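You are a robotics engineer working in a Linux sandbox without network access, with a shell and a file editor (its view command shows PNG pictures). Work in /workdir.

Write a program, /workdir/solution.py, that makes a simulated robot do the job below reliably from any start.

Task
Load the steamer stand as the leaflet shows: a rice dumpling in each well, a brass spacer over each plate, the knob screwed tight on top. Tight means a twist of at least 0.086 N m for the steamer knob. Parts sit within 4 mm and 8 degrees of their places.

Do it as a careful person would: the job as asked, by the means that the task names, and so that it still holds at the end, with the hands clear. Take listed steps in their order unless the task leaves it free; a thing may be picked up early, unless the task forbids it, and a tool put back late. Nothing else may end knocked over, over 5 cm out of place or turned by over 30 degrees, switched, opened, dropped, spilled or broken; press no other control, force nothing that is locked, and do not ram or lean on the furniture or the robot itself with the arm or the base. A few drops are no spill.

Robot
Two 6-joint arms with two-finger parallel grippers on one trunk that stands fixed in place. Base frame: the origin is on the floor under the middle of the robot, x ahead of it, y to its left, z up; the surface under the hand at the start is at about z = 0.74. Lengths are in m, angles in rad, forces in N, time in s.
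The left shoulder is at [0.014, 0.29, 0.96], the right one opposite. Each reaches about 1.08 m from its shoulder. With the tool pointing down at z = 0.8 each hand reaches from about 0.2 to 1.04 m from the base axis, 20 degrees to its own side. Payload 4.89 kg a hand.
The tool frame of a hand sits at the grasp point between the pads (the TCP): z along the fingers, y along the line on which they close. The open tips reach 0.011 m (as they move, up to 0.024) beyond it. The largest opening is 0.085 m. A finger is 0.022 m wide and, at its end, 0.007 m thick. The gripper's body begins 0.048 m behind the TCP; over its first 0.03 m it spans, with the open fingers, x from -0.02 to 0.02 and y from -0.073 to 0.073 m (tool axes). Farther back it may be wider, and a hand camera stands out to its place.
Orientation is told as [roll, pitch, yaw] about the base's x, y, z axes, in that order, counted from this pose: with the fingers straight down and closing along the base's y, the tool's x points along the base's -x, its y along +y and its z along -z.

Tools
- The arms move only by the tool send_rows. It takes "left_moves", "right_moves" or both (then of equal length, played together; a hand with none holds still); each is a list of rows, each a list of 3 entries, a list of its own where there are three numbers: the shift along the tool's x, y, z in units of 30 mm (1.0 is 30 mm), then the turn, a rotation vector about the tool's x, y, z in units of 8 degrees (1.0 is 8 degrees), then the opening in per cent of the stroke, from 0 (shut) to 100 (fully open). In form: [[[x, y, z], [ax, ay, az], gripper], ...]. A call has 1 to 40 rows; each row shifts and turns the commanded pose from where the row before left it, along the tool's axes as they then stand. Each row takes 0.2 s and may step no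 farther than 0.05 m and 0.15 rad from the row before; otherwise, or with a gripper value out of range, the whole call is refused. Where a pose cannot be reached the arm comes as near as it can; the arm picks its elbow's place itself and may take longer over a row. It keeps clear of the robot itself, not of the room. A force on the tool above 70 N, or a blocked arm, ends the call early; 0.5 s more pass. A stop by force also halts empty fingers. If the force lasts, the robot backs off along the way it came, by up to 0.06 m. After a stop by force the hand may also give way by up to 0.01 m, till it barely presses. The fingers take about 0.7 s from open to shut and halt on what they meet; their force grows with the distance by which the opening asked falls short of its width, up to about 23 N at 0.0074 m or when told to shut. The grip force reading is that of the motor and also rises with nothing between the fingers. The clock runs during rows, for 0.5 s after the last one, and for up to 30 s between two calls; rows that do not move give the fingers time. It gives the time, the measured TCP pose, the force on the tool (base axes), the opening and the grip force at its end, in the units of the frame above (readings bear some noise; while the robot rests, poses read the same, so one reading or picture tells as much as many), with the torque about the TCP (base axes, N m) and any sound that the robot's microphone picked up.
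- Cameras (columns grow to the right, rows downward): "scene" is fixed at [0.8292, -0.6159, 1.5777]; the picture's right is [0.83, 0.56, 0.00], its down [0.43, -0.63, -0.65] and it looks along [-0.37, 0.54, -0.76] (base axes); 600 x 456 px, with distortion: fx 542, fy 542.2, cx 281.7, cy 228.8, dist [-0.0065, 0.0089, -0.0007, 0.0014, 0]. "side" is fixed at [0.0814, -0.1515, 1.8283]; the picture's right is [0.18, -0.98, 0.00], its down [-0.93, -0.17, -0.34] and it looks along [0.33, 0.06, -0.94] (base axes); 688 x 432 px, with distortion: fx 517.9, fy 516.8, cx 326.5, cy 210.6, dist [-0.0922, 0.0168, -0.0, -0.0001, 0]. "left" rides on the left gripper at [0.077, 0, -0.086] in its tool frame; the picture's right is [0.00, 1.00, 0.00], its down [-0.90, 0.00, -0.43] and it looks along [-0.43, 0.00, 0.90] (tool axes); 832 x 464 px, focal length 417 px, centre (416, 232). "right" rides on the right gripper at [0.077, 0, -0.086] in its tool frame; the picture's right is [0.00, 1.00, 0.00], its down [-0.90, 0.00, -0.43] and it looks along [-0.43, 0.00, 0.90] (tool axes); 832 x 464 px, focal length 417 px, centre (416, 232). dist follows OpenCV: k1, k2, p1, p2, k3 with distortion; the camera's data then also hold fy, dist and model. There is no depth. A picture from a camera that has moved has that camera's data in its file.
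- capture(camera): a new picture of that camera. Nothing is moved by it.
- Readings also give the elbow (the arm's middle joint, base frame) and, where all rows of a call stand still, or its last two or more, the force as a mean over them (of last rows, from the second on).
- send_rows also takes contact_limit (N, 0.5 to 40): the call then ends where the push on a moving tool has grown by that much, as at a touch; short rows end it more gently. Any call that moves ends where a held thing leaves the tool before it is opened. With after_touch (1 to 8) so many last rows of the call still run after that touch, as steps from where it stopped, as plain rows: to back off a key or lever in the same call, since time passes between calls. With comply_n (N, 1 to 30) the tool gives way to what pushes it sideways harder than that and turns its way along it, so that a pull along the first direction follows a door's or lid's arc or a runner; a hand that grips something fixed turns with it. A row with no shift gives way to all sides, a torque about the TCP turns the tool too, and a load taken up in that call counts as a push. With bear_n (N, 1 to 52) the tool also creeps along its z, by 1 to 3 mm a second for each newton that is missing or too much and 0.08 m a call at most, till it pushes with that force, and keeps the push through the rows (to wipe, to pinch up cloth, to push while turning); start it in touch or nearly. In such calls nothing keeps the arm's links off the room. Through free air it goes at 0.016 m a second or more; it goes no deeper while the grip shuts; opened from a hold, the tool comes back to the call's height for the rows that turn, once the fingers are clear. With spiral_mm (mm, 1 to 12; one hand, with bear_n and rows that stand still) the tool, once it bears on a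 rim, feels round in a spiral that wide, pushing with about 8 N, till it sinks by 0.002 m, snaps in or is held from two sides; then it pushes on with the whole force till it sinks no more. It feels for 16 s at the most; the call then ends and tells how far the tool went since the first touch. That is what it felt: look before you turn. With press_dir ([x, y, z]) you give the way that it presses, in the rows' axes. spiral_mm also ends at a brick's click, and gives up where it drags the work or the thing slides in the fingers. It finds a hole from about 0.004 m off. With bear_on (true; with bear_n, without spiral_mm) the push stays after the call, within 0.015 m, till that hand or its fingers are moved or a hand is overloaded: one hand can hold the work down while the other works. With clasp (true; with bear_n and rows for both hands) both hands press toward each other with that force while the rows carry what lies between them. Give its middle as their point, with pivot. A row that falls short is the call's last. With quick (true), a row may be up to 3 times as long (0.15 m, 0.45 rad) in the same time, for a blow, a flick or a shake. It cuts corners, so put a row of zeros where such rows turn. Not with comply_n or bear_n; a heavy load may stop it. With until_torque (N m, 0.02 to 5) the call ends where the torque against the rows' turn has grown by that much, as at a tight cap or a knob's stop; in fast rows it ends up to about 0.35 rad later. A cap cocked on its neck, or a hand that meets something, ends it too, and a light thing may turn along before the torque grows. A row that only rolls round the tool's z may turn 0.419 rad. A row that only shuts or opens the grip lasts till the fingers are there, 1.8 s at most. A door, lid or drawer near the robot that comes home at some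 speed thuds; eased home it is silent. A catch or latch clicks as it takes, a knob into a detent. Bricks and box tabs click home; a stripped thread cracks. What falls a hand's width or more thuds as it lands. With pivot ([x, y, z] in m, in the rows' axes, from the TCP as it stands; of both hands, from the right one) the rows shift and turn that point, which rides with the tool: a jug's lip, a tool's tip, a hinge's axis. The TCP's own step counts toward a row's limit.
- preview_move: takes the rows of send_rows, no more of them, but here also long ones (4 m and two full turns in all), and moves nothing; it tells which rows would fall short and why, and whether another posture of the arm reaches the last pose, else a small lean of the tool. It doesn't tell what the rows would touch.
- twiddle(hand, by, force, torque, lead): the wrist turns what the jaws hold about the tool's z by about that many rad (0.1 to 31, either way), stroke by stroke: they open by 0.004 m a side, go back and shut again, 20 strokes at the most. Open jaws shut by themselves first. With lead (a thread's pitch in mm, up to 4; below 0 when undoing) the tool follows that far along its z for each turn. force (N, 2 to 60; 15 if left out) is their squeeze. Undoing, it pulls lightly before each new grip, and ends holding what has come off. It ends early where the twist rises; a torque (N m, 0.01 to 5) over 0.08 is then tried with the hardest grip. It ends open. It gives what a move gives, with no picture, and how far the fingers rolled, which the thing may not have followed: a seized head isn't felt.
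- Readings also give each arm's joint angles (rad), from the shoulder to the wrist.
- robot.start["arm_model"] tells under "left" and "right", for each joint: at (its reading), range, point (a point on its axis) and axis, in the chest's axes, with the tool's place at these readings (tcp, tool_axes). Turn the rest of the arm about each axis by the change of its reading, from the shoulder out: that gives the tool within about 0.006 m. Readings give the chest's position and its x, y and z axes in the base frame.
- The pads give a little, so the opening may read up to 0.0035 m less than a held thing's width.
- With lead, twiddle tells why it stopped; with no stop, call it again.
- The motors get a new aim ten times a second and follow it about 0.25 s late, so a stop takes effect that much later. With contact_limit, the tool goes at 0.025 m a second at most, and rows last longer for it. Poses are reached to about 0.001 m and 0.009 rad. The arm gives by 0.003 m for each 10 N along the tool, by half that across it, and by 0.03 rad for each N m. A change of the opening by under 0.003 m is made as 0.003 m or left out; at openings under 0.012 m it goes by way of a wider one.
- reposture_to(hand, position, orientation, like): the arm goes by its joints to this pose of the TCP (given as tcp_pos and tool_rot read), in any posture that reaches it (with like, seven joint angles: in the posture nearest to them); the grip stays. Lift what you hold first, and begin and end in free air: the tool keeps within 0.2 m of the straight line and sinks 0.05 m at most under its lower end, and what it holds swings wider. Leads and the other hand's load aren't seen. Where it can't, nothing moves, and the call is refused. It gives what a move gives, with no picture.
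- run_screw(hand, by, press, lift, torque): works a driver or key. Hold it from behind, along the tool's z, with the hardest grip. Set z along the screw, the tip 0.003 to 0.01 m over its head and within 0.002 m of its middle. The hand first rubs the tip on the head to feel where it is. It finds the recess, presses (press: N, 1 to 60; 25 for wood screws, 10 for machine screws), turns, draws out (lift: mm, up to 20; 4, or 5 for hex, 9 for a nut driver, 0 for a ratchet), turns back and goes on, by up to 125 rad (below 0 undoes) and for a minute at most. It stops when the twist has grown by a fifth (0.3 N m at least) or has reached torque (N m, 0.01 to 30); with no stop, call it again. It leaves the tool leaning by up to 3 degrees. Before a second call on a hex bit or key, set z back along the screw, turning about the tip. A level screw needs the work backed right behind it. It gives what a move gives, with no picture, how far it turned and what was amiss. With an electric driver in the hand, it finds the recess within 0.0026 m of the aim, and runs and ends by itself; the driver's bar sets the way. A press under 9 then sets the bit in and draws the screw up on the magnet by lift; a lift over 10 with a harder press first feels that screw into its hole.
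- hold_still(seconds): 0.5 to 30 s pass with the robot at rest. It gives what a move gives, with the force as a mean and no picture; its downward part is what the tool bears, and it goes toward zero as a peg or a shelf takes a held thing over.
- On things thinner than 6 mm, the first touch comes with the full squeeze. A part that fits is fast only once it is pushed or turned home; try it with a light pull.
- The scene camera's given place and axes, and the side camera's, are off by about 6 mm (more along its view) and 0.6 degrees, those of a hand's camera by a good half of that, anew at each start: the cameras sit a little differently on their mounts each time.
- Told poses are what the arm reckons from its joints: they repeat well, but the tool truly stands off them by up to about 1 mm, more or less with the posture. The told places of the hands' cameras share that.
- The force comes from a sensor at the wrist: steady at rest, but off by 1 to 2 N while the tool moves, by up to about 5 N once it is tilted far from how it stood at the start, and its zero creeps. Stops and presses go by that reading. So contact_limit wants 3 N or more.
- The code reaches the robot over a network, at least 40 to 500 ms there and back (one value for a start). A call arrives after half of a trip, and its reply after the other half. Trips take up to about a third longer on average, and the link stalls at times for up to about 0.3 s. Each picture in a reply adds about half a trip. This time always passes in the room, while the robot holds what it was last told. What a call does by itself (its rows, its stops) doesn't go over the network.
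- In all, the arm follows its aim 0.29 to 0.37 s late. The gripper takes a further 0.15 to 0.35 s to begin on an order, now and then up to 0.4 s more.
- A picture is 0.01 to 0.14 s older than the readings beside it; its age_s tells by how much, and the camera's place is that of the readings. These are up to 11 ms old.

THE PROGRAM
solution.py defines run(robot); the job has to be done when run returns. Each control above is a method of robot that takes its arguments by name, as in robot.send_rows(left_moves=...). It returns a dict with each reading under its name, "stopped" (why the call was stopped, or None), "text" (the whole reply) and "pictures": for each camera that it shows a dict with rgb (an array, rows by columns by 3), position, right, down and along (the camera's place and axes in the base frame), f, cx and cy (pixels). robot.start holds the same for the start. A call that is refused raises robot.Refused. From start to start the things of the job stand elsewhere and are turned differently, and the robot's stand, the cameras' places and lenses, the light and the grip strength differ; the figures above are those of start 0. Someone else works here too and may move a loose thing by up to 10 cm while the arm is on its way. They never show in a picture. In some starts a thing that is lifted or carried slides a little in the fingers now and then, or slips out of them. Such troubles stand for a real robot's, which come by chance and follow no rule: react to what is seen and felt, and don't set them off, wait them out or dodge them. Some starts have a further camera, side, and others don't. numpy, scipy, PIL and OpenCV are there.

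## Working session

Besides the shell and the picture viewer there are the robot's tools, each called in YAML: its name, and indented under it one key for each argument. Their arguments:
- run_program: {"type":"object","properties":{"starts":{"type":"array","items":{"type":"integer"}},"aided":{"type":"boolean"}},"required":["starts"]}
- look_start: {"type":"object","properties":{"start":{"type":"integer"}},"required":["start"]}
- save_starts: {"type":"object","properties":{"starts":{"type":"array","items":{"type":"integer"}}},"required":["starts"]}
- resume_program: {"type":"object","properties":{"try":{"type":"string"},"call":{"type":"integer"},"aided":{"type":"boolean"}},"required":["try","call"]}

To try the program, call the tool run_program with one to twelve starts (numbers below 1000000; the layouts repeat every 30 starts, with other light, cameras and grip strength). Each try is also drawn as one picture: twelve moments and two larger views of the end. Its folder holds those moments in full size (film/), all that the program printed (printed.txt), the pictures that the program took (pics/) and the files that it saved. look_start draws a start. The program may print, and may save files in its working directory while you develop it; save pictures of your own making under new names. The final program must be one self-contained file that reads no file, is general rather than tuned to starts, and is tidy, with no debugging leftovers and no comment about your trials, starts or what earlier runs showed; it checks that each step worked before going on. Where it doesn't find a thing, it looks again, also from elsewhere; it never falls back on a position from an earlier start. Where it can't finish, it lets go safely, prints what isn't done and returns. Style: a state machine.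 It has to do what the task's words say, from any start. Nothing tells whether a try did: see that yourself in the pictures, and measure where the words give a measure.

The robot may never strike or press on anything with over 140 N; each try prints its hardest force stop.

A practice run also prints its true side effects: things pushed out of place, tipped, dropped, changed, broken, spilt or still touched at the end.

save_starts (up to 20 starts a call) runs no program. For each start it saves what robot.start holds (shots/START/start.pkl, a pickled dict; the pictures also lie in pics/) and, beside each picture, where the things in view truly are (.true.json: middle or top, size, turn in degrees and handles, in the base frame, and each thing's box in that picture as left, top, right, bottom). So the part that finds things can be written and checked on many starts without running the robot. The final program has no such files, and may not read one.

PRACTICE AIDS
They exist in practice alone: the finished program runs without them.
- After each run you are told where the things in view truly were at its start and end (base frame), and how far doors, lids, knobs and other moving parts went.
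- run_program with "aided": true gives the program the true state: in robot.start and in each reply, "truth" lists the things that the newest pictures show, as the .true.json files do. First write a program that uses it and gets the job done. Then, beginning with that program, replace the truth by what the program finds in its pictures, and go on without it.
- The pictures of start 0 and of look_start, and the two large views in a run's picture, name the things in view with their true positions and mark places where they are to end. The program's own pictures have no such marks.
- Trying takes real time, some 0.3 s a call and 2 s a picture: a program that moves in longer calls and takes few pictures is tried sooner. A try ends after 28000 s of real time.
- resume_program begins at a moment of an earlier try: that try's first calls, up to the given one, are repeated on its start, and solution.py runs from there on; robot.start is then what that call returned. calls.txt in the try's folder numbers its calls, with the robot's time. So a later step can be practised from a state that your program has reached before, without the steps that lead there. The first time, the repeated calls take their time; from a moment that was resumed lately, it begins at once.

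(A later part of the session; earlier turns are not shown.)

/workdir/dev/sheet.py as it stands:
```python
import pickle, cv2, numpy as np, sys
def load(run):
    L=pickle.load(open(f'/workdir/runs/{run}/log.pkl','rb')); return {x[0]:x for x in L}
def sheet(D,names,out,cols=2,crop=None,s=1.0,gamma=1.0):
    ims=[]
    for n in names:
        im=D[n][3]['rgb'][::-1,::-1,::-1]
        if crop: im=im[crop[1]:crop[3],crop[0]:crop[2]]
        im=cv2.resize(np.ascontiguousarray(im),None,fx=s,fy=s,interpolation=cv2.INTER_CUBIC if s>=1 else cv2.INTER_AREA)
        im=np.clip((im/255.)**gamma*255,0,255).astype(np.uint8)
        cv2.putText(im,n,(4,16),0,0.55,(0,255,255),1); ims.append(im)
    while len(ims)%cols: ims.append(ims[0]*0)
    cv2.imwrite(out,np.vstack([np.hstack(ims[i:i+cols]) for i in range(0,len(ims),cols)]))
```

```bash
cd /workdir; cat src/c_vision.py
```

```text
# ---------------------------------------------------------------- pictures

BINS = 12    # classes of edge direction


class View:
    """One picture of a hand camera. mount corrects the camera's told place and axes (a shift and a turn)."""

    def __init__(self, picture, mount):
        self.rgb = picture["rgb"].astype(np.float32)
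        axes = Rotation.from_matrix(np.stack([picture[k] for k in ("right", "down", "along")], 1)).as_matrix()
        self.told = Pose(np.array(picture["position"], float), axes)
        self.mount = mount.copy()
        self.camera = self.told @ Pose(mount[:3], turn(mount[3:]))
        self.f = float(picture["f"])
        self.centre = np.array([picture["cx"], picture["cy"]], float) - 0.5
        self.clear = np.zeros(self.rgb.shape[:2], np.uint8)
        self.clear[4:-4, 4:-4] = 1

    def project(self, points):
        rays = self.camera.local(points)
        return rays[..., :2] / np.maximum(rays[..., 2:], 0.01) * self.f + self.centre

    def on_level(self, pixels, z):
        """Where the rays through these pixels meet the level z."""
        flat = (np.asarray(pixels, float) - self.centre) / self.f
        rays = np.concatenate([flat, np.ones(flat.shape[:-1] + (1,))], -1) @ self.camera.rot.T
        return self.camera.pos + rays * (z - self.camera.pos[2]) / np.minimum(rays[..., 2:], -0.05)

    def pixel_size(self, point):
        return max(self.camera.local(point)[2], 0.05) / self.f

    def without(self, things, margin):
        """The same view with the outlines of these convex point sets left out of all measurements."""
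        view = copy.copy(self)
        view.clear = self.clear.copy()
        for points in things:
            hull = cv2.convexHull(np.round(np.clip(self.project(points), -4000, 4000)).astype(np.int32))
            cv2.fillConvexPoly(view.clear, hull, 0)
            cv2.polylines(view.clear, [hull], True, 0, 2 * margin)
        return view

    def index(self, pixels):
        """Flat indices of pixels; those outside the picture land on its hidden border."""
        rows, columns = self.clear.shape
        return (np.clip(pixels[..., 1] + 0.5, 0, rows - 1).astype(np.int32) * columns
                + np.clip(pixels[..., 0] + 0.5, 0, columns - 1).astype(np.int32))

    def sees(self, pixels):
        return self.clear.ravel()[self.index(pixels)] > 0

    @staticmethod
    def sample(image, pixels):
        grid = np.ascontiguousarray(pixels, np.float32).reshape(len(pixels), -1, 2)
        values = cv2.remap(image, grid, None, cv2.INTER_LINEAR, borderMode=cv2.BORDER_REPLICATE)
        return values.reshape(pixels.shape[:-1] + image.shape[2:])

    @cached_property
    def smooth(self):
        return cv2.GaussianBlur(self.rgb, (0, 0), 0.9)

    @cached_property
    def grey(self):
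        return self.smooth.mean(2)

    @cached_property
    def slopes(self):
        return [cv2.Sobel(self.smooth, cv2.CV_32F, *order, scale=1 / (8 * math.sqrt(3))) for order in ((1, 0), (0, 1))]

    @cached_property
    def level(self):
        return cv2.GaussianBlur(self.grey, (0, 0), 4) + 25

    @cached_property
    def edge_maps(self):
        """For each direction, how near each pixel lies to an edge whose normal has that direction (0 to 1)."""
        gx, gy = self.slopes
        xx, yy, xy = (gx * gx).sum(2), (gy * gy).sum(2), (gx * gy).sum(2)
        angle = 0.5 * np.arctan2(2 * xy, xx - yy)
        strength = np.sqrt(np.hypot(xx - yy, 2 * xy))
        grid = np.dstack(np.meshgrid(*[np.arange(n, dtype=np.float32) for n in strength.shape[::-1]]))
        across = np.dstack([np.cos(angle), np.sin(angle)])
        crest = (strength >= self.sample(strength, grid + across)) & (strength >= self.sample(strength, grid - across))
        weight = np.clip((strength / self.level - 0.008) / 0.022, 0, 1) * crest
        maps = []
        for k in range(BINS):
            facing = np.clip((np.cos(2 * (angle - k * math.pi / BINS)) - 0.6) / 0.25, 0, 1)
            near = cv2.dilate((weight * facing).astype(np.float32), np.ones((3, 3), np.uint8))
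            maps.append(cv2.GaussianBlur(near, (0, 0), 1.0).ravel())
        return np.array(maps)

    @cached_property
    def spot_strength(self):
        """How much darker each pixel is than its ring of neighbours."""
        best = np.zeros_like(self.grey)
        for size in (1.0, 2.2):
            image = cv2.GaussianBlur(np.log(self.grey + 25), (0, 0), size)
            xx, yy, xy = (cv2.Sobel(image, cv2.CV_32F, *order, scale=0.25) for order in ((2, 0), (0, 2), (1, 1)))
            best = np.maximum(best, ((xx + yy) / 2 - np.hypot((xx - yy) / 2, xy)) * (size ** 2 + 1.5))
        return best

    @cached_property
    def spot_map(self):
        near = cv2.dilate(np.clip((self.spot_strength - 0.008) / 0.025, 0, 1), np.ones((3, 3), np.uint8))
        return cv2.GaussianBlur(near, (0, 0), 1.2).ravel()

    def edges_of(self, shape, pose):
        """The shape's edge points in the base frame, their pixels and their normals in the picture."""
        points, ways = shape.contours(pose.local(self.camera.pos))
        points = pose.place(points)
        pixels = self.project(points)
        along = unit(self.project(points + 0.0005 * ways @ pose.rot.T) - pixels)
        return points, pixels, np.c_[along[:, 1], -along[:, 0]]

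    def find_edges(self, pixels, normals, reach):
        """How far along each normal the likeliest edge lies, and how much it is to be trusted."""
        steps = np.arange(-reach - 0.5, reach + 0.51, 0.5)
        line = pixels[:, None] + steps[None, :, None] * normals[:, None]
        aside = np.c_[-normals[:, 1], normals[:, 0]][:, None]
        gx, gy = (sum(self.sample(s, line + k * aside) for k in (-1.5, 0, 1.5)) / 3 for s in self.slopes)
        nx, ny = normals[:, 0, None, None], normals[:, 1, None, None]
        across, along = np.linalg.norm(gx * nx + gy * ny, axis=2), np.linalg.norm(gy * nx - gx * ny, axis=2)
        crest = (across[:, 1:-1] >= across[:, :-2]) & (across[:, 1:-1] > across[:, 2:])
        crest &= (across > 1.5 * along)[:, 1:-1] & self.sees(line)[:, 1:-1]
        merit = crest * across[:, 1:-1] * np.exp(-(steps[1:-1] / reach) ** 2)
        rows, best = np.arange(len(pixels)), merit.argmax(1) + 1
        before, peak, after = (across[rows, best + k] for k in (-1, 0, 1))
        offset = steps[best] + np.clip(0.25 * (after - before) / (2 * peak - before - after + 1e-6), -0.25, 0.25)
        trust = np.clip((peak / self.sample(self.level, pixels) - 0.005) / 0.02, 0, 1)
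        return offset, trust * (merit.max(1) > 0)

    def find_spots(self, pixels, reach):
        """The shift from each pixel to the nearest dark spot, and how much it is to be trusted."""
        steps = np.arange(-math.ceil(reach), math.ceil(reach) + 1)
        grid = np.dstack(np.meshgrid(steps, steps)).reshape(-1, 2)
        around = np.round(pixels)[:, None] + grid
        strength = self.sample(self.spot_strength, around)
        peak = around[np.arange(len(pixels)), (strength * np.exp(-(grid ** 2).sum(1) / (2 * reach) ** 2)).argmax(1)]
        patch = np.dstack(np.meshgrid([-2, -1, 0, 1, 2], [-2, -1, 0, 1, 2])).reshape(-1, 2)
        values = self.sample(self.spot_strength, peak[:, None] + patch)
        mass = np.maximum(values - 0.4 * values[:, 12:13], 0) + 1e-9
        shift = peak + mass @ patch / mass.sum(1, keepdims=True) - pixels
        return shift, np.clip((values[:, 12] - 0.008) / 0.02, 0, 1) * self.sees(pixels)

    def motion(self, points, origin):
        """How the points' pixels move with a shift of the part and a turn about its origin (n x 2 x 6)."""
        rays = self.camera.local(points)
        slope = np.zeros((len(points), 2, 3))
        slope[:, 0, 0] = slope[:, 1, 1] = 1
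        slope[:, :, 2] = -rays[:, :2] / rays[:, 2:]
        slope = slope * (self.f / rays[:, 2, None, None]) @ self.camera.rot.T
        return np.concatenate([slope, np.cross((points - origin)[:, None], slope)], 2)


@dataclass(eq=False)
class Sighting:
    """A shape fitted to one view. info and pull are the normal equations of a further step from pose."""
    shape: Shape
    view: View
    pose: Pose
    info: np.ndarray
    pull: np.ndarray
    match: float     # share of the visible edge points that lie on an edge
    shown: float     # share of the edge points that are visible
    spots: int       # steam holes found in their places


def doubt(across, height, lean=0.2, yaw=30.0):
    """Standard deviations of a pose, as a step in the base's axes."""
    return np.r_[across, across, height, np.radians([lean, lean, yaw])]


def fit(shape, view, guess, spread, reaches=(5, 3, 2, 2)):
    """Draws the shape onto the edges and spots near guess; spread tells how far guess is in doubt."""
    pose, stiffness = guess, np.diag(1 / spread ** 2)
    play = shape.slack / view.pixel_size(guess.pos)
    for reach in reaches:
        points, pixels, normals = view.edges_of(shape, pose)
        visible = view.sees(pixels)
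        miss, trust = view.find_edges(pixels, normals, reach + round(play / 2))
        trust = trust * visible
        rows = np.einsum("ni,nij->nj", normals, view.motion(points, pose.pos))
        edges = len(rows)
        if len(shape.spots):
            points = pose.place(shape.spots)
            shift, spot_trust = view.find_spots(view.project(points), reach)
            rows = np.vstack([rows, view.motion(points, pose.pos).reshape(-1, 6)])
            miss, trust = np.r_[miss, shift.ravel()], np.r_[trust, 4 * np.repeat(spot_trust, 2)]
        scale = max(0.3 * reach, 0.6 * play)
        step = np.zeros(6)
        for _ in range(6):
            weight = trust / (1 + ((miss - rows @ step) / scale) ** 2) / scale ** 2
            info = rows.T @ (rows * weight[:, None])
            step = np.linalg.solve(info + stiffness, rows.T @ (weight * miss) - stiffness @ pose.step_from(guess))
        pose, miss = pose.stepped(step), miss - rows @ step
    hit = (np.abs(miss) < max(1.2, play)) & (trust > 0.25)
    return Sighting(shape, view, pose, info, rows.T @ (weight * miss), hit[:edges].sum() / max(visible.sum(), 10),
                    visible.mean(), int(hit[edges:].reshape(-1, 2).all(1).sum()))


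def rate(shape, view, pose, shifts):
    """For each shift of the pose, how well the shape's edges and spots agree with the picture (0 to 1)."""
    points, _, normals = view.edges_of(shape, pose)
    facing = np.round(np.arctan2(normals[:, 1], normals[:, 0]) * BINS / math.pi).astype(int) % BINS
    index = view.index(view.project(points + shifts[:, None]))
    visible = view.clear.ravel()[index]
    total, count = (view.edge_maps[facing, index] * visible).sum(1), visible.sum(1)
    if len(shape.spots):
        index = view.index(view.project(pose.place(shape.spots) + shifts[:, None]))
        visible = view.clear.ravel()[index]
        total, count = total + 8 * (view.spot_map[index] * visible).sum(1), count + 8 * visible.sum(1)
    return total / (count + 0.1 * len(points) + 5)


def level_grid(reach, step):
    line = np.arange(-round(reach / step), round(reach / step) + 1) * step
    return np.dstack(np.meshgrid(line, line, 0.0)).reshape(-1, 3)


def best_fit(shape, view, tries, shifts, spread):
    """Fits the shape from that one of the tries, and that shift of it, which agrees best with the picture."""
    rates = np.array([rate(shape, view, pose, shifts) for pose in tries]) - 3 * np.linalg.norm(shifts, axis=1)
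    which, where = np.unravel_index(rates.argmax(), rates.shape)
    return fit(shape, view, tries[which].shifted(shifts[where]), spread)


def search(shape, view, guess, spread, reach, yaws=None):
    """Fits the shape within reach of guess, at any of the turns in yaws."""
    ray = guess.pos - view.camera.pos
    rises = [0.0] if spread[2] < 0.004 else [-spread[2], 0.0, spread[2]]
    tries = [Pose(guess.pos + ray * rise / min(ray[2], -0.1), guess.rot @ about_z(yaw))
             for yaw in yaws or shape.yaws for rise in rises]
    return best_fit(shape, view, tries, level_grid(reach, 2 * view.pixel_size(guess.pos)), spread)


def fuse(sightings, guess, spread, mount_spread=1e-6):
    """The pose, and the camera's mount, that suit all the sightings best; also their worst disagreement (m)."""
    mount = sightings[-1].view.mount
    info = np.diag(1 / np.r_[spread, np.broadcast_to(mount_spread, 6)] ** 2)
    pull, terms = np.zeros(12), []
    for s in sightings:
        ray, axes = s.pose.pos - s.view.camera.pos, s.view.camera.rot
        lever = np.block([[axes, -skew(ray) @ axes], [np.zeros((3, 3)), axes]])
        noise = lever @ np.diag([0.0002 ** 2] * 3 + [0.0008 ** 2] * 3) @ lever.T
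        noise[:3, :3] += np.outer(ray, ray) * (0.4 * s.shape.slack / s.shape.radius) ** 2
        soften = np.linalg.inv(np.eye(6) + s.info @ noise)
        rows = np.hstack([np.eye(6), -lever])
        miss = s.pose.step_from(guess) + lever @ (mount - s.view.mount)
        info += rows.T @ soften @ s.info @ rows
        pull += rows.T @ soften @ (s.info @ miss + s.pull)
        terms.append((rows, miss, ray))
    step = np.linalg.solve(info, pull)
    worst = max(np.linalg.norm(np.cross((rows @ step - miss)[:3], unit(ray))) for rows, miss, ray in terms)
    return guess.stepped(step[:6]), mount + step[6:], worst


def scan(shape, view, rest, most):
    """The poses in the whole view, best first, in which the shape would fit; they are level shifts of rest."""
    found = []
    rows, columns = view.clear.shape
    corners = view.on_level([[0, 0], [columns, 0], [0, rows], [columns, rows]], rest.pos[2])
    low = np.maximum(corners.min(0), view.camera.pos - 0.42)
    high = np.minimum(corners.max(0), view.camera.pos + 0.42)
    for x in np.arange(low[0], high[0] + 0.04, 0.04):
        for y in np.arange(low[1], high[1] + 0.04, 0.04):
            middle = np.array([x, y, rest.pos[2]])
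            if np.any(np.abs(view.project(middle) - view.centre) > view.centre + 30):
                continue
            shifts = level_grid(0.021, 2 * view.pixel_size(middle))
            rates = rate(shape, view, Pose(middle, rest.rot), shifts)
            for _ in range(2):
                best = rates.argmax()
                found.append((rates[best], middle + shifts[best]))
                rates = rates * (np.linalg.norm(shifts - shifts[best], axis=1) > shape.radius)
    places = []
    for value, place in sorted(found, key=lambda item: -item[0]):
        if value > 0.3 and len(places) < most and all(apart(place, other) > shape.radius for other in places):
            places.append(place)
    return [Pose(place, rest.rot) for place in places]


def colour_at(view, points):
    """The median colour at those of the points that are in clear view."""
    pixels = view.project(points)
    pixels = pixels[view.sees(pixels)]
    return np.median(view.sample(view.smooth, pixels), 0) if len(pixels) else np.zeros(3)


def is_brass(colour):
    red, green, blue = colour
    return red > 1.7 * blue + 5 and 0.66 * red < green < 0.97 * red + 3 and green > 1.5 * blue


def is_green(colour):
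    return (colour[..., 1] > 1.12 * colour[..., 0]) & (colour[..., 1] > 1.12 * colour[..., 2]) & (colour[..., 1] > 20)


def has_dark_edge(s):
    """Whether a band inside the knob's outline is darker than the ground outside; its middle may glare."""
    _, outline, _ = s.view.edges_of(TUMBLES["knob"].shape, s.pose)
    middle = outline.mean(0)
    bands = s.view.sample(s.view.grey, middle + np.multiply.outer((1.3, 0.94, 0.88, 0.82), outline - middle))
    return np.mean(bands[1:].min(0) < 0.88 * bands[0]) > 0.6


def convinces(s):
    """Whether the sighting really shows its part."""
    if s.shape.name not in TUMBLES:
        return s.shown > 0.15 and (s.match > (0.7 if len(s.shape.spots) else 0.6) or s.match > 0.4 and s.spots >= 4)
    if s.match < 0.52 or s.shown < 0.6:
        return False
    if s.shape.name == "knob":
        return has_dark_edge(s)
    colour = colour_at(s.view, s.pose.place(circle(0.66 * s.shape.radius, 0.65 * s.shape.height, 16)))
    return is_brass(colour) if s.shape.name == "spacer" else colour.min() > max(25, 0.62 * colour.max())


def shows_rod(view, pos, foot):
    """Whether the rod rises from a stand or plate that stands on the level foot at pos."""
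    end = Pose(pos + UP * (ROD_TOP - foot))
    return search(ROD_END, view, end, doubt(0.002, 0.002), 0.003).match > 0.55


def detect(shape, view, z, play=0.003):
    """All the convincing sightings of an upright shape whose foot is within about play of the level z."""
    plate = len(shape.spots) > 0
    spread = doubt(0.004, play, 5 if plate else 0.2)
    found = [search(shape, view, pose, spread, 0.004 if plate else 0.002)
             for pose in scan(PLATE_RIM if plate else shape, view, Pose(UP * z), 5 if plate else 20)]
    found = [s for s in found if convinces(s) and s.shown > 0.55 and (s.spots >= 6 or not plate)]
    return sorted(found, key=lambda s: -s.match)


def detect_fallen(tumble, view, z):
    """All the convincing sightings of a part that lies on its side on the level z."""
    found = [fit(tumble.shape, view, pose, doubt(0.003, 0.002, 1, 10))
             for rest in tumble.rests(UP * z) if 80 < rest.lean < 100 for pose in scan(tumble.shape, view, rest, 5)]
    return [s for s in found if s.match > 0.65 and convinces(s)]


def attitude(tumble, views, point):
    """How a part lies on the level of point, from its outlines in several views; also how well they match."""
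    def sight(pose, lean):
        return [best_fit(tumble.shape, view, [pose], level_grid(0.004, 0.001), doubt(0.002, 0.001, lean, lean))
                for view in views]

    def match(sightings):
        return np.mean([s.match for s in sightings])

    results = []
    for pose, _ in sorted(((pose, match(sight(pose, 0.2))) for pose in tumble.rests(point)), key=lambda r: -r[1])[:5]:
        pose = fuse(sight(pose, 8), pose, doubt(0.004, 0.002, 8, 12))[0]
        results.append((pose, match(sight(pose, 0.2))))
    return max(results, key=lambda result: result[1])


def find_tray(view):
    """The tray's pose, from the green leaf that lines its one end; None unless all the leaf is in view."""
    green = cv2.morphologyEx(is_green(view.smooth).astype(np.uint8) * view.clear, cv2.MORPH_OPEN, np.ones((3, 3)))
    count, labels, stats, _ = cv2.connectedComponentsWithStats(green)
    if count < 2:
        return None
    ground = view.on_level(np.argwhere(labels == 1 + stats[1:, cv2.CC_STAT_AREA].argmax())[:, ::-1], TRAY_FLOOR)
    centre, sides, yaw = cv2.minAreaRect((ground[:, :2] * 1000).astype(np.float32))
    if np.abs(np.sort(sides) / 1000 - LEAF_SIDES).max() > 0.012:
        return None
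    yaw += 0 if sides[0] < sides[1] else 90
    ends = [Pose(at_height(np.array(centre) / 1000, TABLE), about_z(yaw + flip)) for flip in (0, 180)]
    return max(ends, key=lambda pose: rate(TRAY, view, pose, level_grid(0.002, 0.002)).max())
```

```bash
cd /workdir; cat src/d_hand.py src/e_scene.py
```

```text
# ---------------------------------------------------------------- the hands

FULL_OPENING = 0.085
FINGERS_DOWN = np.diag([-1.0, 1.0, -1.0])
CAMERA = Pose(np.array([0.077, 0.0, -0.0866]), turn([0, -0.4435, 0]) @ about_z(90))    # in the tool's axes
TRAVEL_HEIGHT = ROD_TOP + 0.062    # the hand, and what it holds, pass over the stand at this height


class Trouble(Exception):
    """A step went wrong; the program takes stock and tries it again."""


class Defeat(Exception):
    """The job cannot be finished."""


def tool(yaw, tilt=0.0):
    """The tool's axes. A tilt above zero swings the fingers ahead, away from the camera's side."""
    return about_z(yaw) @ about_y(-tilt) @ FINGERS_DOWN


def yaw_of(pose):
    return bearing(pose.rot[:, 1]) - 90


def raised(pose):
    return Pose(at_height(pose.pos, max(pose.pos[2], TRAVEL_HEIGHT)), pose.rot)


def box(x, y, z):
    return np.array([[i, j, k] for i in x for j in y for k in z], float)


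def finger_tip(opening):
    """How far the finger tips reach beyond the TCP."""
    return math.sqrt(0.057 ** 2 - (opening / 2 - 0.0055) ** 2) - 0.034


def finger_parts(opening):
    """The two fingers and their links as convex point sets in the tool's axes."""
    inner, tip = opening / 2, finger_tip(opening)
    pad = np.vstack([box((-0.011, 0.011), (inner, inner + 0.0075), (tip,)),
                     box((-0.011, 0.011), (inner, inner + 0.017), (tip - 0.0375,))])
    link = np.vstack([box((-0.016, 0.016), (inner, inner + 0.027), (tip - 0.041,)),
                      box((-0.0195, 0.0195), (0.0, min(inner + 0.043, 0.073)), (-0.075,))])
    return [part * (1, side, 1) for part in (pad, link) for side in (1, -1)]


def clearance(pose, opening, width, points):
    """How near the points come to the hand while its fingers go from opening to width; below zero they are inside."""
    inner, outer, tip = width / 2, opening / 2, finger_tip(width)
    blocks = np.array([    # least and greatest x, |y| and z
        [(-0.011, inner, tip - 0.010), (0.011, outer + 0.0085, tip)],
        [(-0.011, inner, tip - 0.024), (0.011, outer + 0.0130, tip - 0.010)],
        [(-0.012, inner, tip - 0.042), (0.012, outer + 0.0170, tip - 0.024)],
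        [(-0.020, -1.00, -0.085), (0.020, outer + 0.0450, tip - 0.042)],
        [(-0.0375, -1.0, -0.180), (0.0375, 0.050, -0.085)],
        [(-0.055, -1.00, -0.122), (0.100, 0.030, -0.084)],
        [(-0.070, -1.00, -0.300), (0.070, 0.070, -0.180)]])
    local = pose.local(points)
    local[:, 1] = np.abs(local[:, 1])
    local = local[(local[:, 1] < 0.10) & (np.abs(local[:, 0]) < 0.13) & (local[:, 2] < 0.05)][:, None]
    beyond = np.maximum(blocks[:, 0] - local, local - blocks[:, 1])
    return np.min(np.linalg.norm(np.maximum(beyond, 0), axis=2) + np.minimum(beyond.max(2), 0), initial=0.03)


class Hand:
    """One arm with its gripper and camera."""

    def __init__(self, robot, side):
        self.robot, self.side = robot, side
        self.sign = 1 if side == "left" else -1
        self.base = np.array(robot.start["arm_model"][side]["point"][0])
        self.mount, self.calibrated = np.zeros(6), False
        self.bias = np.zeros(6)    # the camera's account of the tool's pose, less the arm's
        self.note(robot.start)
        self.opening = min(self.width, FULL_OPENING)

    def note(self, reply):
        self.reading = Pose(np.array(reply[self.side + "_tcp_pos"], float),
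                            Rotation.from_euler("xyz", reply[self.side + "_tool_rot"]).as_matrix() @ FINGERS_DOWN)
        self.pose = self.reading.stepped(self.bias)
        self.width = reply[self.side + "_gripper_width"]
        self.squeeze = reply[self.side + "_gripper_force"]

    def look(self, hide_fingers=True):
        view = View(self.robot.capture(camera=self.side)["pictures"][self.side], self.mount)
        self.pose = view.told @ CAMERA.inverse()
        self.bias = self.pose.step_from(self.reading)
        return self.without_fingers(view) if hide_fingers else view

    def without_fingers(self, view):
        return view.without([self.pose.place(part) for part in finger_parts(self.width)], 3 if self.calibrated else 16)

    def neutral(self, pose):
        """The yaw at which the arm's last joint is in the middle of its range."""
        wrist = pose.place(np.array([0, 0, -0.242])) - self.base
        return bearing(wrist) + self.sign * math.degrees(math.asin(min(0.134 / math.hypot(*wrist[:2]), 1)))

    def twist(self, pose):
        return wrap(yaw_of(pose) - self.neutral(pose))

    def suits(self, pose):
        """A quick test that the pose keeps the last joint off its ends and the wrist off the shoulder."""
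        return abs(self.twist(pose)) < 160 and apart(pose.place(np.array([0, 0, -0.242])), self.base) > 0.30

    def viewpoint(self, target, distance, tilt, yaw):
        """The pose in which the camera looks straight at target."""
        rot = tool(yaw, tilt)
        return Pose(target - rot @ CAMERA.place(UP * distance), rot)

    def rows(self, goals, stride=0.04):
        """Rows that lead straight from goal to goal, turning the way that the last joint allows."""
        rows, here = [], self.pose
        for goal in goals:
            start, (first, last) = here, (self.neutral(pose) + self.twist(pose) for pose in (here, goal))
            upright = about_z(-first) @ start.rot
            lean = turn_of(about_z(-last) @ goal.rot @ upright.T)
            angle = math.hypot(math.radians(last - first), np.linalg.norm(lean))
            count = max(1, math.ceil(max(np.linalg.norm(goal.pos - start.pos), 0.3 * angle) / stride))
            for share in np.arange(1, count + 1) / count:
                there = Pose(start.pos + share * (goal.pos - start.pos),
                             about_z(first + share * (last - first)) @ turn(share * lean) @ upright)
                step, here = here.inverse() @ there, there
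                rows.append([(step.pos / 0.03).tolist(), (np.degrees(turn_of(step.rot)) / 8).tolist(), self.percent])
        return rows

    @property
    def percent(self):
        return float(100 * self.opening / FULL_OPENING)

    def reaches(self, goals):
        stride = 0.06
        while len(self.rows(goals, stride)) > 40:
            stride *= 1.3
        return "fall short" not in self.robot.preview_move(**{self.side + "_moves": self.rows(goals, stride)})["text"]

    def send(self, rows, **options):
        """Plays the rows and tells whether the stop that the options ask for has ended them."""
        reply = self.robot.send_rows(**{self.side + "_moves": rows}, **options)
        self.note(reply)
        if any("out of reach" in key for key in reply):
            raise Trouble(f"the {self.side} hand fell short of its pose")
        if reply["stopped"] and (not options or "left the tool" in reply["stopped"]):
            raise Trouble(reply["stopped"])
        return bool(reply["stopped"])

    def move(self, *goals, opening=None, stride=0.04):
        if opening is not None:
            self.opening = opening
        rows = self.rows(goals, stride)
        for first in range(0, len(rows), 40):
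            self.send(rows[first:first + 40])

    def feel(self, goal, force, stride=0.005):
        """Goes toward goal till the push grows by force; tells whether it did."""
        return self.send(self.rows([goal], stride)[:40], contact_limit=force)

    def descend(self, goal, force, stride=0.005):
        """Goes down to goal; tells whether it is held up on the way. A touch counts once it is felt twice."""
        while self.feel(goal, force, stride) and self.pose.pos[2] > goal.pos[2] + 0.003:
            height = self.pose.pos[2]
            if not self.feel(goal, force, 0.002):
                break
            if self.pose.pos[2] > max(height - 0.004, goal.pos[2] + 0.003):
                return True
        return False

    def grip(self, opening, gently=False):
        """Sets the opening; gently, it goes there in the smallest steps that the gripper makes."""
        count = max(1, int(abs(opening - self.opening) / 0.0031)) if gently else 1
        for self.opening in np.linspace(self.opening, opening, count + 1)[1:]:
            for _ in range(3):
                reply = self.robot.send_rows(**{self.side + "_moves": [[[0, 0, 0], [0, 0, 0], self.percent]]})
                self.note(reply)
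                if not reply["stopped"]:
                    break

    def route(self, goal):
        """The way to goal that passes over everything on the table."""
        if apart(goal.pos, self.pose.pos) < 0.01 and np.allclose(goal.rot, self.pose.rot, atol=0.1):
            return [goal]
        return [raised(pose) for pose in (self.pose, goal) if pose.pos[2] < TRAVEL_HEIGHT - 0.005] + [goal]

    def travel(self, goal, opening=None):
        self.move(*self.route(goal), opening=opening)

    def park(self):
        goal = Pose(np.array([0.45, 0.56 * self.sign, TABLE + 0.34]), tool(0))
        if np.linalg.norm(goal.pos - self.pose.pos) > 0.02:
            self.travel(goal)


# ---------------------------------------------------------------- what stands on the table

CALIBRATION_VIEWS = ((0, -20, 0.30), (65, 5, 0.32), (125, -10, 0.30), (-15, 20, 0.36), (-65, 5, 0.32))
ROBOT_FRONT = np.array([[0.16, y, TABLE + z] for y in np.arange(-0.6, 0.6, 0.02) for z in (0.04, 0.07)])


def middle_of(sighting):
    tumble = TUMBLES.get(sighting.shape.name)
    return tumble.middle(sighting.pose) if tumble else sighting.pose.pos


def distinct(sightings):
    """Of sightings in one place, the best; brass is taken for nothing else."""
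    kept = []
    for s in sorted(sightings, key=lambda s: -s.match - (s.shape.name == "spacer")):
        if all(apart(middle_of(s), middle_of(t)) > 0.6 * (s.shape.radius + t.shape.radius) for t in kept):
            kept.append(s)
    return kept


class Scene:
    """What is known of the things on the table, and the looks that keep it up to date."""

    def __init__(self, hands):
        self.hands = hands
        self.plates = 0         # plates on the rod
        self.top = None         # pose of the top plate, or of the bare stand
        self.dumplings = {}     # sightings of the dumplings in the top plate's wells
        self.leaflet = None     # points of the space that is kept free behind the stand
        self.tray = None
        self.area = {}          # where each hand last found loose parts
        self.things = []        # sightings of the loose parts
        self.upright = None     # once a part may have fallen: the places of those known to stand upright

    def other(self, hand):
        return self.hands["right" if hand.side == "left" else "left"]

    @property
    def top_shape(self):
        return PLATES_ON_ROD[self.plates - 1] if self.plates else STAND

    @property
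    def top_foot(self):
        return TIER_FEET[self.plates - 1] if self.plates else TABLE

    def on_stack(self, point):
        return self.plates > 0 and apart(point, self.top.pos) < PLATE.radius

    def floor_at(self, point):
        """The level on which a part would stand at this point."""
        if self.on_stack(point):
            off = min(apart(point, well) for well in self.top.place(WELLS))
            return self.top.pos[2] + min(WELLS[0, 2] + off ** 2 / 0.064, 0.012)
        if self.tray is None:
            return (TABLE + TRAY_FLOOR) / 2
        x, y, _ = self.tray.local(point)
        return TRAY_FLOOR if -0.1905 < x < 0.1115 and abs(y) < 0.1205 else TABLE

    def well_inside_tray(self, point):
        """The nearest point that lies a good way inside the tray's rim."""
        if self.tray is None or self.on_stack(point):
            return point
        return self.tray.place(np.clip(self.tray.local(point), (-0.14, -0.07, -1), (0.06, 0.07, 1)))

    def free_spot(self, part):
        """A place on the tray with room all round."""
        obstacles = self.obstacles(part)
        spots = level_grid(0.2, 0.02) + middle_of(part)
        spots = [self.well_inside_tray(spot) for spot in spots if not self.on_stack(spot)]
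        best = max(spots, key=lambda spot: min(np.linalg.norm((obstacles - spot)[:, :2], axis=1).min(), 0.07)
                   - 0.1 * apart(spot, (0.55, -0.25)) - 0.05 * apart(spot, middle_of(part)))
        return at_height(best, self.floor_at(best))

    def obstacles(self, but=None):
        """Points on all that stands about."""
        things = [s for s in self.things + list(self.dumplings.values()) if s is not but]
        points = [s.pose.place(SKINS[s.shape.name]) for s in things]
        points += [SKINS["plate"] + at_height(self.top.pos, foot) for foot in TIER_FEET[:self.plates]]
        points += [SKINS["stand"] + at_height(self.top.pos, TABLE), ROBOT_FRONT]
        return np.vstack(points + ([self.tray.place(SKINS["tray"])] if self.tray else []))

    def trusts(self, s):
        """Whether the part is known to stand upright."""
        return (self.upright is None or s.shape is PLATE
                or s.pose.lean < 20 and any(apart(s.pose.pos, place) < 0.003 for place in self.upright))

    def distrust(self, part):
        """The part may have fallen over, and so may any other that is next seen in a new place."""
        if self.upright is None:
            self.upright = [s.pose.pos for s in self.things]
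        self.upright = [place for place in self.upright if apart(place, part.pose.pos) > 0.01]

    # ------------------------------------------------------------ the stack

    def sight_top(self, hand, view):
        """The top of the stack where it is thought to be, or None."""
        spread = doubt(0.004, 0.001 if hand.calibrated else 0.006, 0.5)
        sighting = search(self.top_shape, view, self.top, spread, 0.012, (-6, -3, 0, 3, 6) if self.plates else None)
        return sighting if convinces(sighting) else None

    def note_top(self, hand, sightings):
        """Takes the stack's pose from the last sighting and from those that agree with it."""
        last = sightings[-1]
        sightings = [s for s in sightings if np.linalg.norm(s.pose.pos - last.pose.pos) < 0.003]
        guess = Pose(at_height(last.pose.pos, self.top_foot), about_z(last.pose.yaw))
        self.top = fuse(sightings, guess, doubt(0.01, 0.0008, 0.3))[0] if hand.calibrated else guess

    def seek_stack(self, hand, first):
        """Looks over the table till the stack is found, and returns a view of it."""
        for point in self.lookouts(hand, first):
            for found in detect(self.top_shape, self.overview(hand, point), self.top_foot, 0.006)[:4]:
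                place = at_height(found.pose.pos, self.top_foot)
                view = self.overview(hand, place - (0.05, 0, 0), 0.34)
                sighting = search(self.top_shape, view, found.pose, doubt(0.004, 0.006, 0.5), 0.012)
                if convinces(sighting) and shows_rod(view, sighting.pose.pos, self.top_foot):
                    self.note_top(hand, [sighting])
                    return view
        raise Defeat("the stand is not to be seen")

    def view_stack(self, hand):
        """Measures the stack from right above and returns that view."""
        self.other(hand).park()
        yaw = hand.neutral(hand.pose) + np.clip(hand.twist(hand.pose), -90, 90)
        distance = max(0.24, ROD_TOP + 0.18 - self.top_foot)
        hand.travel(hand.viewpoint(self.top.pos, distance, -18, yaw), FULL_OPENING)
        view = hand.look()
        sighting = self.sight_top(hand, view)
        if not sighting:
            return self.seek_stack(hand, self.top.pos)
        self.note_top(hand, [sighting])
        return view

    def read_wells(self, view):
        """Notes the dumplings in the top plate's wells."""
        found = [search(DUMPLING, view, Pose(well), doubt(0.004, 0.0003), 0.009) for well in self.top.place(WELLS)]
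        self.dumplings = {well: s for well, s in enumerate(found) if convinces(s)}

    def badly_seated(self):
        return [s for well, s in self.dumplings.items() if apart(s.pose.pos, self.top.place(WELLS[well])) > 0.003]

    def strays(self, hand, name):
        """Parts of this kind that have fallen on the top plate."""
        view = self.view_stack(hand)
        taken = [self.top.pos] + [self.top.place(WELLS[well]) for well in self.dumplings]
        deck = self.top.pos[2] + 0.008
        found = detect(TUMBLES[name].shape, view, deck, 0.005) + detect_fallen(TUMBLES[name], view, deck)
        return distinct([s for s in found if s.match > 0.7 and self.on_stack(middle_of(s))
                         and all(apart(middle_of(s), place) > 0.016 for place in taken)])

    # ------------------------------------------------------------ the table

    def lookouts(self, hand, first):
        """Points of the table to look at, beginning with first."""
        grid = [np.array([x, y * hand.sign, TABLE]) for x in (0.38, 0.60, 0.82) for y in (0.46, 0.22, -0.02, -0.22)]
        return [at_height(first, TABLE)] + sorted(grid, key=lambda point: apart(point, first))

    def overview(self, hand, point, distance=0.42):
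        """A view from above, with the other hand out of the way."""
        self.other(hand).park()
        hand.travel(hand.viewpoint(point, distance, -20, 0), FULL_OPENING)
        return hand.look()

    def calibrate(self, hand, shape, pose):
        """Finds how the camera really sits on the hand, from several views of a plate."""
        sightings = []
        middle = hand.neutral(Pose(pose.pos, tool(0)))
        for yaw, tilt, distance in CALIBRATION_VIEWS:
            goal = raised(hand.viewpoint(pose.pos + 0.012 * UP, distance, tilt, middle + yaw))
            if hand.suits(goal) and hand.reaches(hand.route(goal)):
                hand.travel(goal, FULL_OPENING)
                sightings.append(search(shape, hand.look(), pose, doubt(0.01, 0.006, 3), 0.016, (-3, 0, 3)))
        sightings = [s for s in sightings if s.spots >= 10]
        if len(sightings) < 3:
            raise Trouble("the plate is no longer where it was")
        guess = Pose(pose.pos, swing(pose.rot[:, 2], UP) @ pose.rot) if pose.lean < 3 else pose
        spread = doubt(0.01, 0.01, 0.3 if pose.lean < 3 else 5)
        _, mount, worst = fuse(sightings, guess, spread, np.repeat([0.004, 0.008], 3))
        if worst > 0.0012:
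            raise Trouble("the views of the plate do not agree")
        hand.mount, hand.calibrated = mount, True

    def survey_tray(self, hand, view, point):
        """Notes the tray's pose; the first time, it looks again to get the whole tray into the picture."""
        tray = find_tray(view)
        green = np.argwhere(is_green(view.smooth) & (view.clear > 0))[:, ::-1]
        if self.tray is None and len(green) > 2000:
            middle = (tray.pos if tray else np.median(view.on_level(green, TABLE), 0)) - (0.05, 0, 0)
            if tray is None or apart(middle, point) > 0.03:
                view = self.overview(hand, middle)
                tray = find_tray(view)
        if tray:
            self.tray, self.area[hand.side] = tray, tray.place(np.array([-0.05, 0, 0]))
        return view

    def survey(self, hand, point, name):
        """Notes the loose parts about this point that the hand has to do with."""
        view = self.overview(hand, point)
        if name == "plate":
            found = detect(PLATE, view, BOARD_TOP - 0.002, 0.006)
            self.things = [s for s in found if apart(s.pose.pos, self.top.pos) > 0.07]
            return
        stack = lathe([(0.078, TABLE), (0.078, self.top_foot + 0.03)], 24) + at_height(self.top.pos, 0)
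        view = self.survey_tray(hand, view, point).without([stack], 2)
        self.things = []
        for s in distinct([s for shape in (DUMPLING, SPACER, KNOB) for s in detect(shape, view, TRAY_FLOOR - 0.001)]):
            foot = view.on_level(view.project(s.pose.pos), self.floor_at(s.pose.pos))
            self.things.append(fit(s.shape, view, Pose(foot, s.pose.rot), doubt(0.003, 0.0005)))
        if self.upright is not None and not any(s.shape.name == name and self.trusts(s) for s in self.things):
            self.things = distinct(self.things + detect_fallen(TUMBLES[name], view, TRAY_FLOOR - 0.001))

    def low_views(self, hand, part):
        """Up to three views of the part from low down and from different sides."""
        target, obstacles, options = middle_of(part), self.obstacles(part), []
        for yaw in range(-180, 180, 15):
            for tilt in (35, 22):
                pose = hand.viewpoint(target, 0.20, tilt, yaw)
                gap = min(clearance(pose.shifted(UP * h), FULL_OPENING, FULL_OPENING, np.vstack([obstacles, self.leaflet]))
                          for h in (0, 0.03, 0.06, 0.09))
                if hand.suits(pose) and gap > 0.012:
                    ahead = Pose(target, swing(UP, unit(pose.place(CAMERA.pos) - target))).local(obstacles)
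                    hiding = np.sum((np.linalg.norm(ahead[:, :2], axis=1) < 0.02) & (ahead[:, 2] > 0))
                    options.append((min(hiding / 15, 4) - tilt / 10 + abs(hand.twist(pose)) / 200, yaw, pose))
        chosen = []
        for _, yaw, pose in sorted(options, key=lambda option: option[0]):
            if len(chosen) < 3 and all(abs(wrap(yaw - yaw_of(other))) > 50 for other in chosen):
                chosen += [pose] if hand.reaches(hand.route(pose)) else []
        views = []
        for pose in sorted(chosen, key=hand.twist):
            hand.travel(pose, FULL_OPENING)
            views.append(hand.look())
        return views
```

```bash
cd /workdir; cat dev/debug.py dev/lib.py dev/rep.py; cat dev/p11.py
```

```text
# ======== dev only ========
import pickle, time, json, traceback
np.set_printoptions(precision=1, suppress=True, linewidth=200)
_LOG = open('log.txt', 'w'); _ST = {'n': 0, 'truth': [], 't': 0, 'pics': []}
def log(*a): print(*a, file=_LOG, flush=True)
class _Robot:
    def __init__(s, r): s._r = r; s.start = r.start; s.Refused = r.Refused
    def __getattr__(s, name):
        f = getattr(s._r, name)
        def call(**kw):
            r = f(**kw); _ST['n'] += 1
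            if r.get('truth'): _ST['truth'] = r['truth']
            _ST['t'] = r.get('time_s', _ST['t'])
            if name == 'preview_move':
                if 'fall short' in r['text']: log('    preview:', r['text'][:150])
            elif name != 'capture':
                sd = 'left' if 'left_moves' in kw or kw.get('hand') == 'left' else 'right'
                extra = {k: v for k, v in r.items() if not k.startswith(('left_', 'right_', 'chest')) and 'joints allow' not in k and k not in ('text', 'pictures', 'truth', 'time_s') and v is not None}
                opts = {k: v for k, v in kw.items() if not k.endswith('_moves') and k != 'press_dir'}
                log(f"    #{_ST['n']} t={_ST['t']} {sd[0]} {np.array(r[sd+'_tcp_pos'])*1000} w={r[sd+'_gripper_width']*1000:.1f} g={r[sd+'_gripper_force']} Fz={r[sd+'_force'][2]}", *[f'{k}={v}' for k, v in opts.items()], str(extra).replace('; the commanded pose is now the measured one', '').replace('the force on the tool changed by as much as was asked', 'TOUCH') if extra else '')
            return r
        return call
def _near(shape, pose):
    name = {'plate': 'steamer plate', 'dumpling': 'rice dumpling', 'spacer': 'brass spacer', 'stand': 'steamer stand'}.get(shape.name, 'knob')
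    c = pose.place(UP * shape.height / 2)
    T = [t for t in _ST['truth'] if name in t['name']]
    if not T: return ''
    t = min(T, key=lambda t: np.linalg.norm(t['centre'] - c))
    return f"err={(c - t['centre']) * 1000} tilt={t['tilt']}" + (f" dyaw={wrap(pose.yaw - t['yaw'] - 90, 120):.1f}" if shape.name == 'plate' else '')
def _desc(s): return f"{s.shape.name} m={s.match:.2f} sh={s.shown:.2f} sp={s.spots} p={s.pose.pos*1000} lean={s.pose.lean:.1f} {_near(s.shape, s.pose)}"
_look0 = Hand.look
def _look(self, *a, **k):
    v = _look0(self, *a, **k); v.tag = _ST['n']
    log(f"    #{_ST['n']} look {self.side} yaw={bearing(self.pose.rot[:,1])-90:.0f}")
    _ST['pics'].append(dict(n=_ST['n'], side=self.side, mount=self.mount, width=self.width, cal=self.calibrated, fits=[], state=_ST.get('state')))
    return v
Hand.look = _look
_best0, _detect0 = best_fit, detect
def best_fit(shape, view, *a, **k):
    s = _best0(shape, view, *a, **k)
    if not _ST.get('quiet'):
        log('      fit', _desc(s), 'OK' if convinces(s) else 'no'); _rec(s)
    return s
def _rec(s):
    key = [k for k, v in globals().items() if v is s.shape] or [f'PLATES_ON_ROD[{PLATES_ON_ROD.index(s.shape)}]' if s.shape in PLATES_ON_ROD else f'TUMBLES["{s.shape.name}"].shape']
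    _ST['pics'][-1]['fits'].append((key[0], s.pose.pos, s.pose.rot, s.match))
def detect(shape, view, *a, **k):
    _ST['quiet'] = True; F = _detect0(shape, view, *a, **k); _ST['quiet'] = False
    log('      detect', shape.name, ' '.join(f'{s.match:.2f}@{s.pose.pos[0]:.3f},{s.pose.pos[1]:.3f}' for s in F))
    for s in F: _rec(s)
    return F
def _wrap_state(name):
    C = Loader if hasattr(Loader, name) else Scene; f = getattr(C, name)
    def g(me, *a, **k):
        self = _ST['L']; sc = self.scene
        _ST['state'] = f'{name} {self.label}'; log(f"{name} [{self.label}] t={_ST['t']} call={_ST['n']} cpu={time.process_time():.0f}")
        try: r = f(me, *a, **k)
        except Exception as e: log('  !!', type(e).__name__, e); raise
        if name == 'plan' and self.grasp is not None: log(f"      grasp p={self.grasp.pos*1000} yaw={bearing(self.grasp.rot[:,1])-90:.0f} twist={self.hand.twist(self.grasp):.0f} well={self.well} seat_yaw={wrap(sc.top.yaw+self.seat_yaw):.0f} gap={1000*clearance(self.grasp,self.grip.open_to,self.grip.widths[1]-.004,sc.obstacles(self.part)):.1f}")
        if name == 'calibrate': log('      mount', a[0].mount * 1000)
        if name == 'check' and sc.dumplings: log('      wells', {w: (s.pose.pos - sc.top.place(WELLS[w])) * 1000 for w, s in sc.dumplings.items()}, 'last', self.well, f'{wrap(sc.top.yaw + self.seat_yaw):.0f}')
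        return r
    g.__name__ = name; setattr(C, name, g)
for _n in _STATES: _wrap_state(_n) if hasattr(Loader, _n) or hasattr(Scene, _n) else None
_held0, _top0 = Loader.sight_held, Scene.note_top
def _held(self, view):
    before = self.held; _held0(self, view); d = (self.hand.pose @ self.held).step_from(self.hand.pose @ before)
    log(f"      held {self.held.pos*1000} moved {d[:3]*1000} {np.degrees(d[3:])} {_near(self.shape, self.hand.pose @ self.held)}")
def _top(self, hand, S):
    _top0(self, hand, S); log(f"      top {self.top.pos*1000} yaw={self.top.yaw:.1f} {_near(self.top_shape, self.top)}")
Loader.sight_held, Scene.note_top = _held, _top
_att0, _fallen0 = attitude, detect_fallen
def attitude(tumble, views, point):
    _ST['quiet'] = True; pose, m = _att0(tumble, views, point); _ST['quiet'] = False
    log(f"      attitude m={m:.2f} lean={pose.lean:.0f} az={bearing(pose.rot[:,2]):.0f} at {tumble.middle(pose)*1000} {_near(tumble.shape, pose)}")
    for P in _ST['pics'][-len(views):]: P['fits'].append((f'TUMBLES["{tumble.shape.name}"].shape', pose.pos, pose.rot, m)); P['point'] = point
    return pose, m
def detect_fallen(tumble, view, z):
    F = _fallen0(tumble, view, z)
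    log('      fallen', tumble.shape.name, ' '.join(f'{s.match:.2f}@{middle_of(s)[0]:.3f},{middle_of(s)[1]:.3f}' for s in distinct(F))); return F
def _hook(L): pass
def run(robot):
    L = _ST['L'] = Loader(_Robot(robot)); _hook(L)
    try: L.run()
    except Exception: log(traceback.format_exc()); print(traceback.format_exc()[-900:])
    finally: pickle.dump(_ST['pics'], open('fits.pkl', 'wb'))
import sys, pickle, glob, time, types
sys.path.insert(0,'/workdir/dev')
import numpy as np
np.set_printoptions(precision=2,suppress=True,linewidth=170)
_src=''.join(open(f).read() for f in sorted(glob.glob('/workdir/src/*.py')))
exec(compile(_src,'solution','exec'))
from sheet import load
def draw(view, items, crop=None, s=2, gamma=0.8, label=''):
    im=np.clip((view.rgb[:,:,::-1]/255.)**gamma*255,0,255).astype(np.uint8)
    im=im.copy(); edge=cv2.morphologyEx(view.clear,cv2.MORPH_GRADIENT,np.ones((2,2),np.uint8))>0; im[edge]=(255,128,0)
    im=cv2.resize(im,None,fx=s,fy=s,interpolation=cv2.INTER_CUBIC)
    for shape,pose in items:
        _,px,_=view.edges_of(shape,pose)
        for u in px: cv2.circle(im,tuple(np.round(np.clip((u+.5)*s-.5,-9999,9999)).astype(int).tolist()),1,(0,0,255),-1)
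        for u in view.project(pose.place(shape.spots)): cv2.circle(im,tuple(np.round(np.clip((u+.5)*s-.5,-9999,9999)).astype(int).tolist()),int(4*s),(0,255,0),1)
    if crop is not None:
        cx,cy,w,h=crop; im=cv2.getRectSubPix(im,(int(w*s),int(h*s)),(float(int(cx*s)),float(int(cy*s))))
    im=np.ascontiguousarray(im[::-1,::-1]); cv2.putText(im,label,(4,14),0,0.45,(0,255,255),1)
    return im
def tile(ims,out,cols):
    ims=list(ims)
    while len(ims)%cols: ims.append(ims[0]*0)
    cv2.imwrite(out,np.vstack([np.hstack(ims[i:i+cols]) for i in range(0,len(ims),cols)]))
def truths(rec,name): return [t for t in rec[4] if t['name']==name]
def tpose(t,h): return Pose(np.array(t['centre'])-UP*h/2, about_z(t['yaw']+90))
CAM=Pose(np.array([0.077,0,-0.0866]),Rotation.from_matrix(np.array([[0,1,0],[-0.903,0,-0.429],[-0.429,0,0.903]]).T).as_matrix())
MOUNTS=pickle.load(open('/workdir/dev/mounts.pkl','rb'))
def mview(rec,m,margin=4):
    v=View(rec[3],m); H=v.told@CAM.inverse()
    if margin:
        v=v.without([H.place(p) for p in finger_parts(rec[2][rec[1]+'_gripper_width'])],margin)
    v.hand=H
    return v
import json, os
def run_dir(r): return glob.glob(f'/workdir/runs/{r}')[0]
def pic_of(run,n,side=None):
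    F=[f for f in sorted(glob.glob(f'{run_dir(run)}/pics/*.png'),key=lambda f:int(os.path.basename(f).split('_')[0])) if not os.path.basename(f).startswith('000')]
    N=sorted(fits_of(run)); f=F[len(F)-len(N)+N.index(n)]; j=json.load(open(f[:-4]+'.json'))
    j['rgb']=cv2.imread(f)[:,:,::-1]; return j
def fits_of(run): return {p['n']:p for p in pickle.load(open(run_dir(run)+'/fits.pkl','rb'))}
def view_of(run,n,margin=3):
    P=fits_of(run)[n]; v=View(pic_of(run,n,P['side']),P['mount']); H=v.told@CAMERA.inverse()
    if margin: v=v.without([H.place(p) for p in finger_parts(P['width'])],margin)
    v.hand=H; v.rec=P; v.items=[(eval(k),Pose(p,r)) for k,p,r,m in P['fits']]
    return v
def show(run,ns,out='/workdir/view/a.png',cols=3,s=0.7,zoom=None,marks=True,gamma=0.8):
    ims=[]
    for n in ns:
        r,n=(run,n) if isinstance(n,int) else n
        v=view_of(r,n); lab=f"{r} #{n} {v.rec['state']}"
        crop=(416,232,740,464) if not zoom else (*v.project(v.items[0][1].place(UP*.012)),zoom,zoom)
        ims.append(draw(v,v.items if marks else [],crop,s,gamma,lab))
    tile(ims,out,cols)
import sys,re,glob
for r in sorted(glob.glob(f'/workdir/runs/{sys.argv[1]}*')):
    try: L=open(r+'/log.txt').read().split('\n')
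    except Exception: continue
    print('==',r.split('/')[-1], [l for l in L if re.match(r'\w+ \[',l)][-1])
    st=''
    for i,l in enumerate(L):
        if re.match(r'\w+ \[',l): st=re.sub(r' cpu.*','',l)
        if '!!' in l: print('  ',i+1,st,l.strip()[:110])
        elif 'spiral_mm' in l: print('  ',i+1,st,'SPIRAL')
        elif 'attitude' in l: print('  ',i+1,l.strip()[:120])
        elif re.match(r'follow_stand|set_upright',l): print('  ',i+1,st)
        elif 'held [' in l:
            m=re.search(r'moved \[([^\]]*)\] \[([^\]]*)\]',l); d=[abs(float(x)) for x in m[1].split()]; a=[abs(float(x)) for x in m[2].split()]
            if max(d)>2.5 or max(a)>4: print('  ',i+1,st,l.strip()[:130])
import pickle
def run(robot):
    H = Hand(robot, 'right'); L = Hand(robot, 'left'); L.park()
    def truth():
        r = robot.capture(camera='right'); return [t for t in r['truth'] if 'dumpling' in t['name']]
    def raw(rows, **o):
        r = robot.send_rows(right_moves=rows, **o); H.note(r); return r
    def grip(w):
        H.opening = w; return raw([[[0,0,0],[0,0,0],H.percent]])
    H.travel(H.viewpoint(np.array([0.48,-0.22,0.74]),0.42,-20,0), 0.085); H.look()
    T = sorted(truth(), key=lambda t: t['centre'][0])
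    plans = [(0.025,0,0.032),(0.027,0,0.032),(0.029,0,0.032),(0.031,0,0.032),(0.033,0,0.032),(0.027,0,0.030),(0.028,13,0.031),(0.030,13,0.031),(0.027,0,0.034)]
    for k,(rise,tilt,ask) in enumerate(plans):
        c = np.array(T[k]['centre'])
        for rep in range(2):
            g = Pose(at_height(c,0.7435+rise) - heading(0)*math.sin(math.radians(tilt))*0.019, tool(0,tilt))
            H.move(g.shifted(UP*0.06), opening=0.048)
            t = min(truth(), key=lambda t: np.linalg.norm(np.array(t['centre'])-c)); 
            if apart(t['centre'],c)>0.002: c=np.array(t['centre']); continue
            break
        H.look(); H.move(g.shifted(UP*0.015)); H.move(g, stride=0.005)
        out=f'rise={rise} tilt={tilt} ask={ask} z={H.pose.pos[2]:.4f}:'
        def st(r): return f" w={H.width*1000:.1f} g={H.squeeze}" + (' STOP' if r['stopped'] else '')
        out+=st(grip(ask)); out+=' |'+st(grip(ask))
        out+=' lift'+st(raw(H.rows([g.shifted(UP*0.02)],0.01)))
        t = min(truth(), key=lambda t: np.linalg.norm(np.array(t['centre'])-c)); out+=f" d={np.round((np.array(t['centre'])-c)*1000)} tilt={t['tilt']}"
        raw(H.rows([g.shifted(UP*0.004)],0.01)); grip(0.044); raw(H.rows([g.shifted(UP*0.06)],0.03))
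        t = min(truth(), key=lambda t: np.linalg.norm(np.array(t['centre'])-c)); out+=f" after d={np.round((np.array(t['centre'])-c)*1000)} tilt={t['tilt']}"
        print(out)
```

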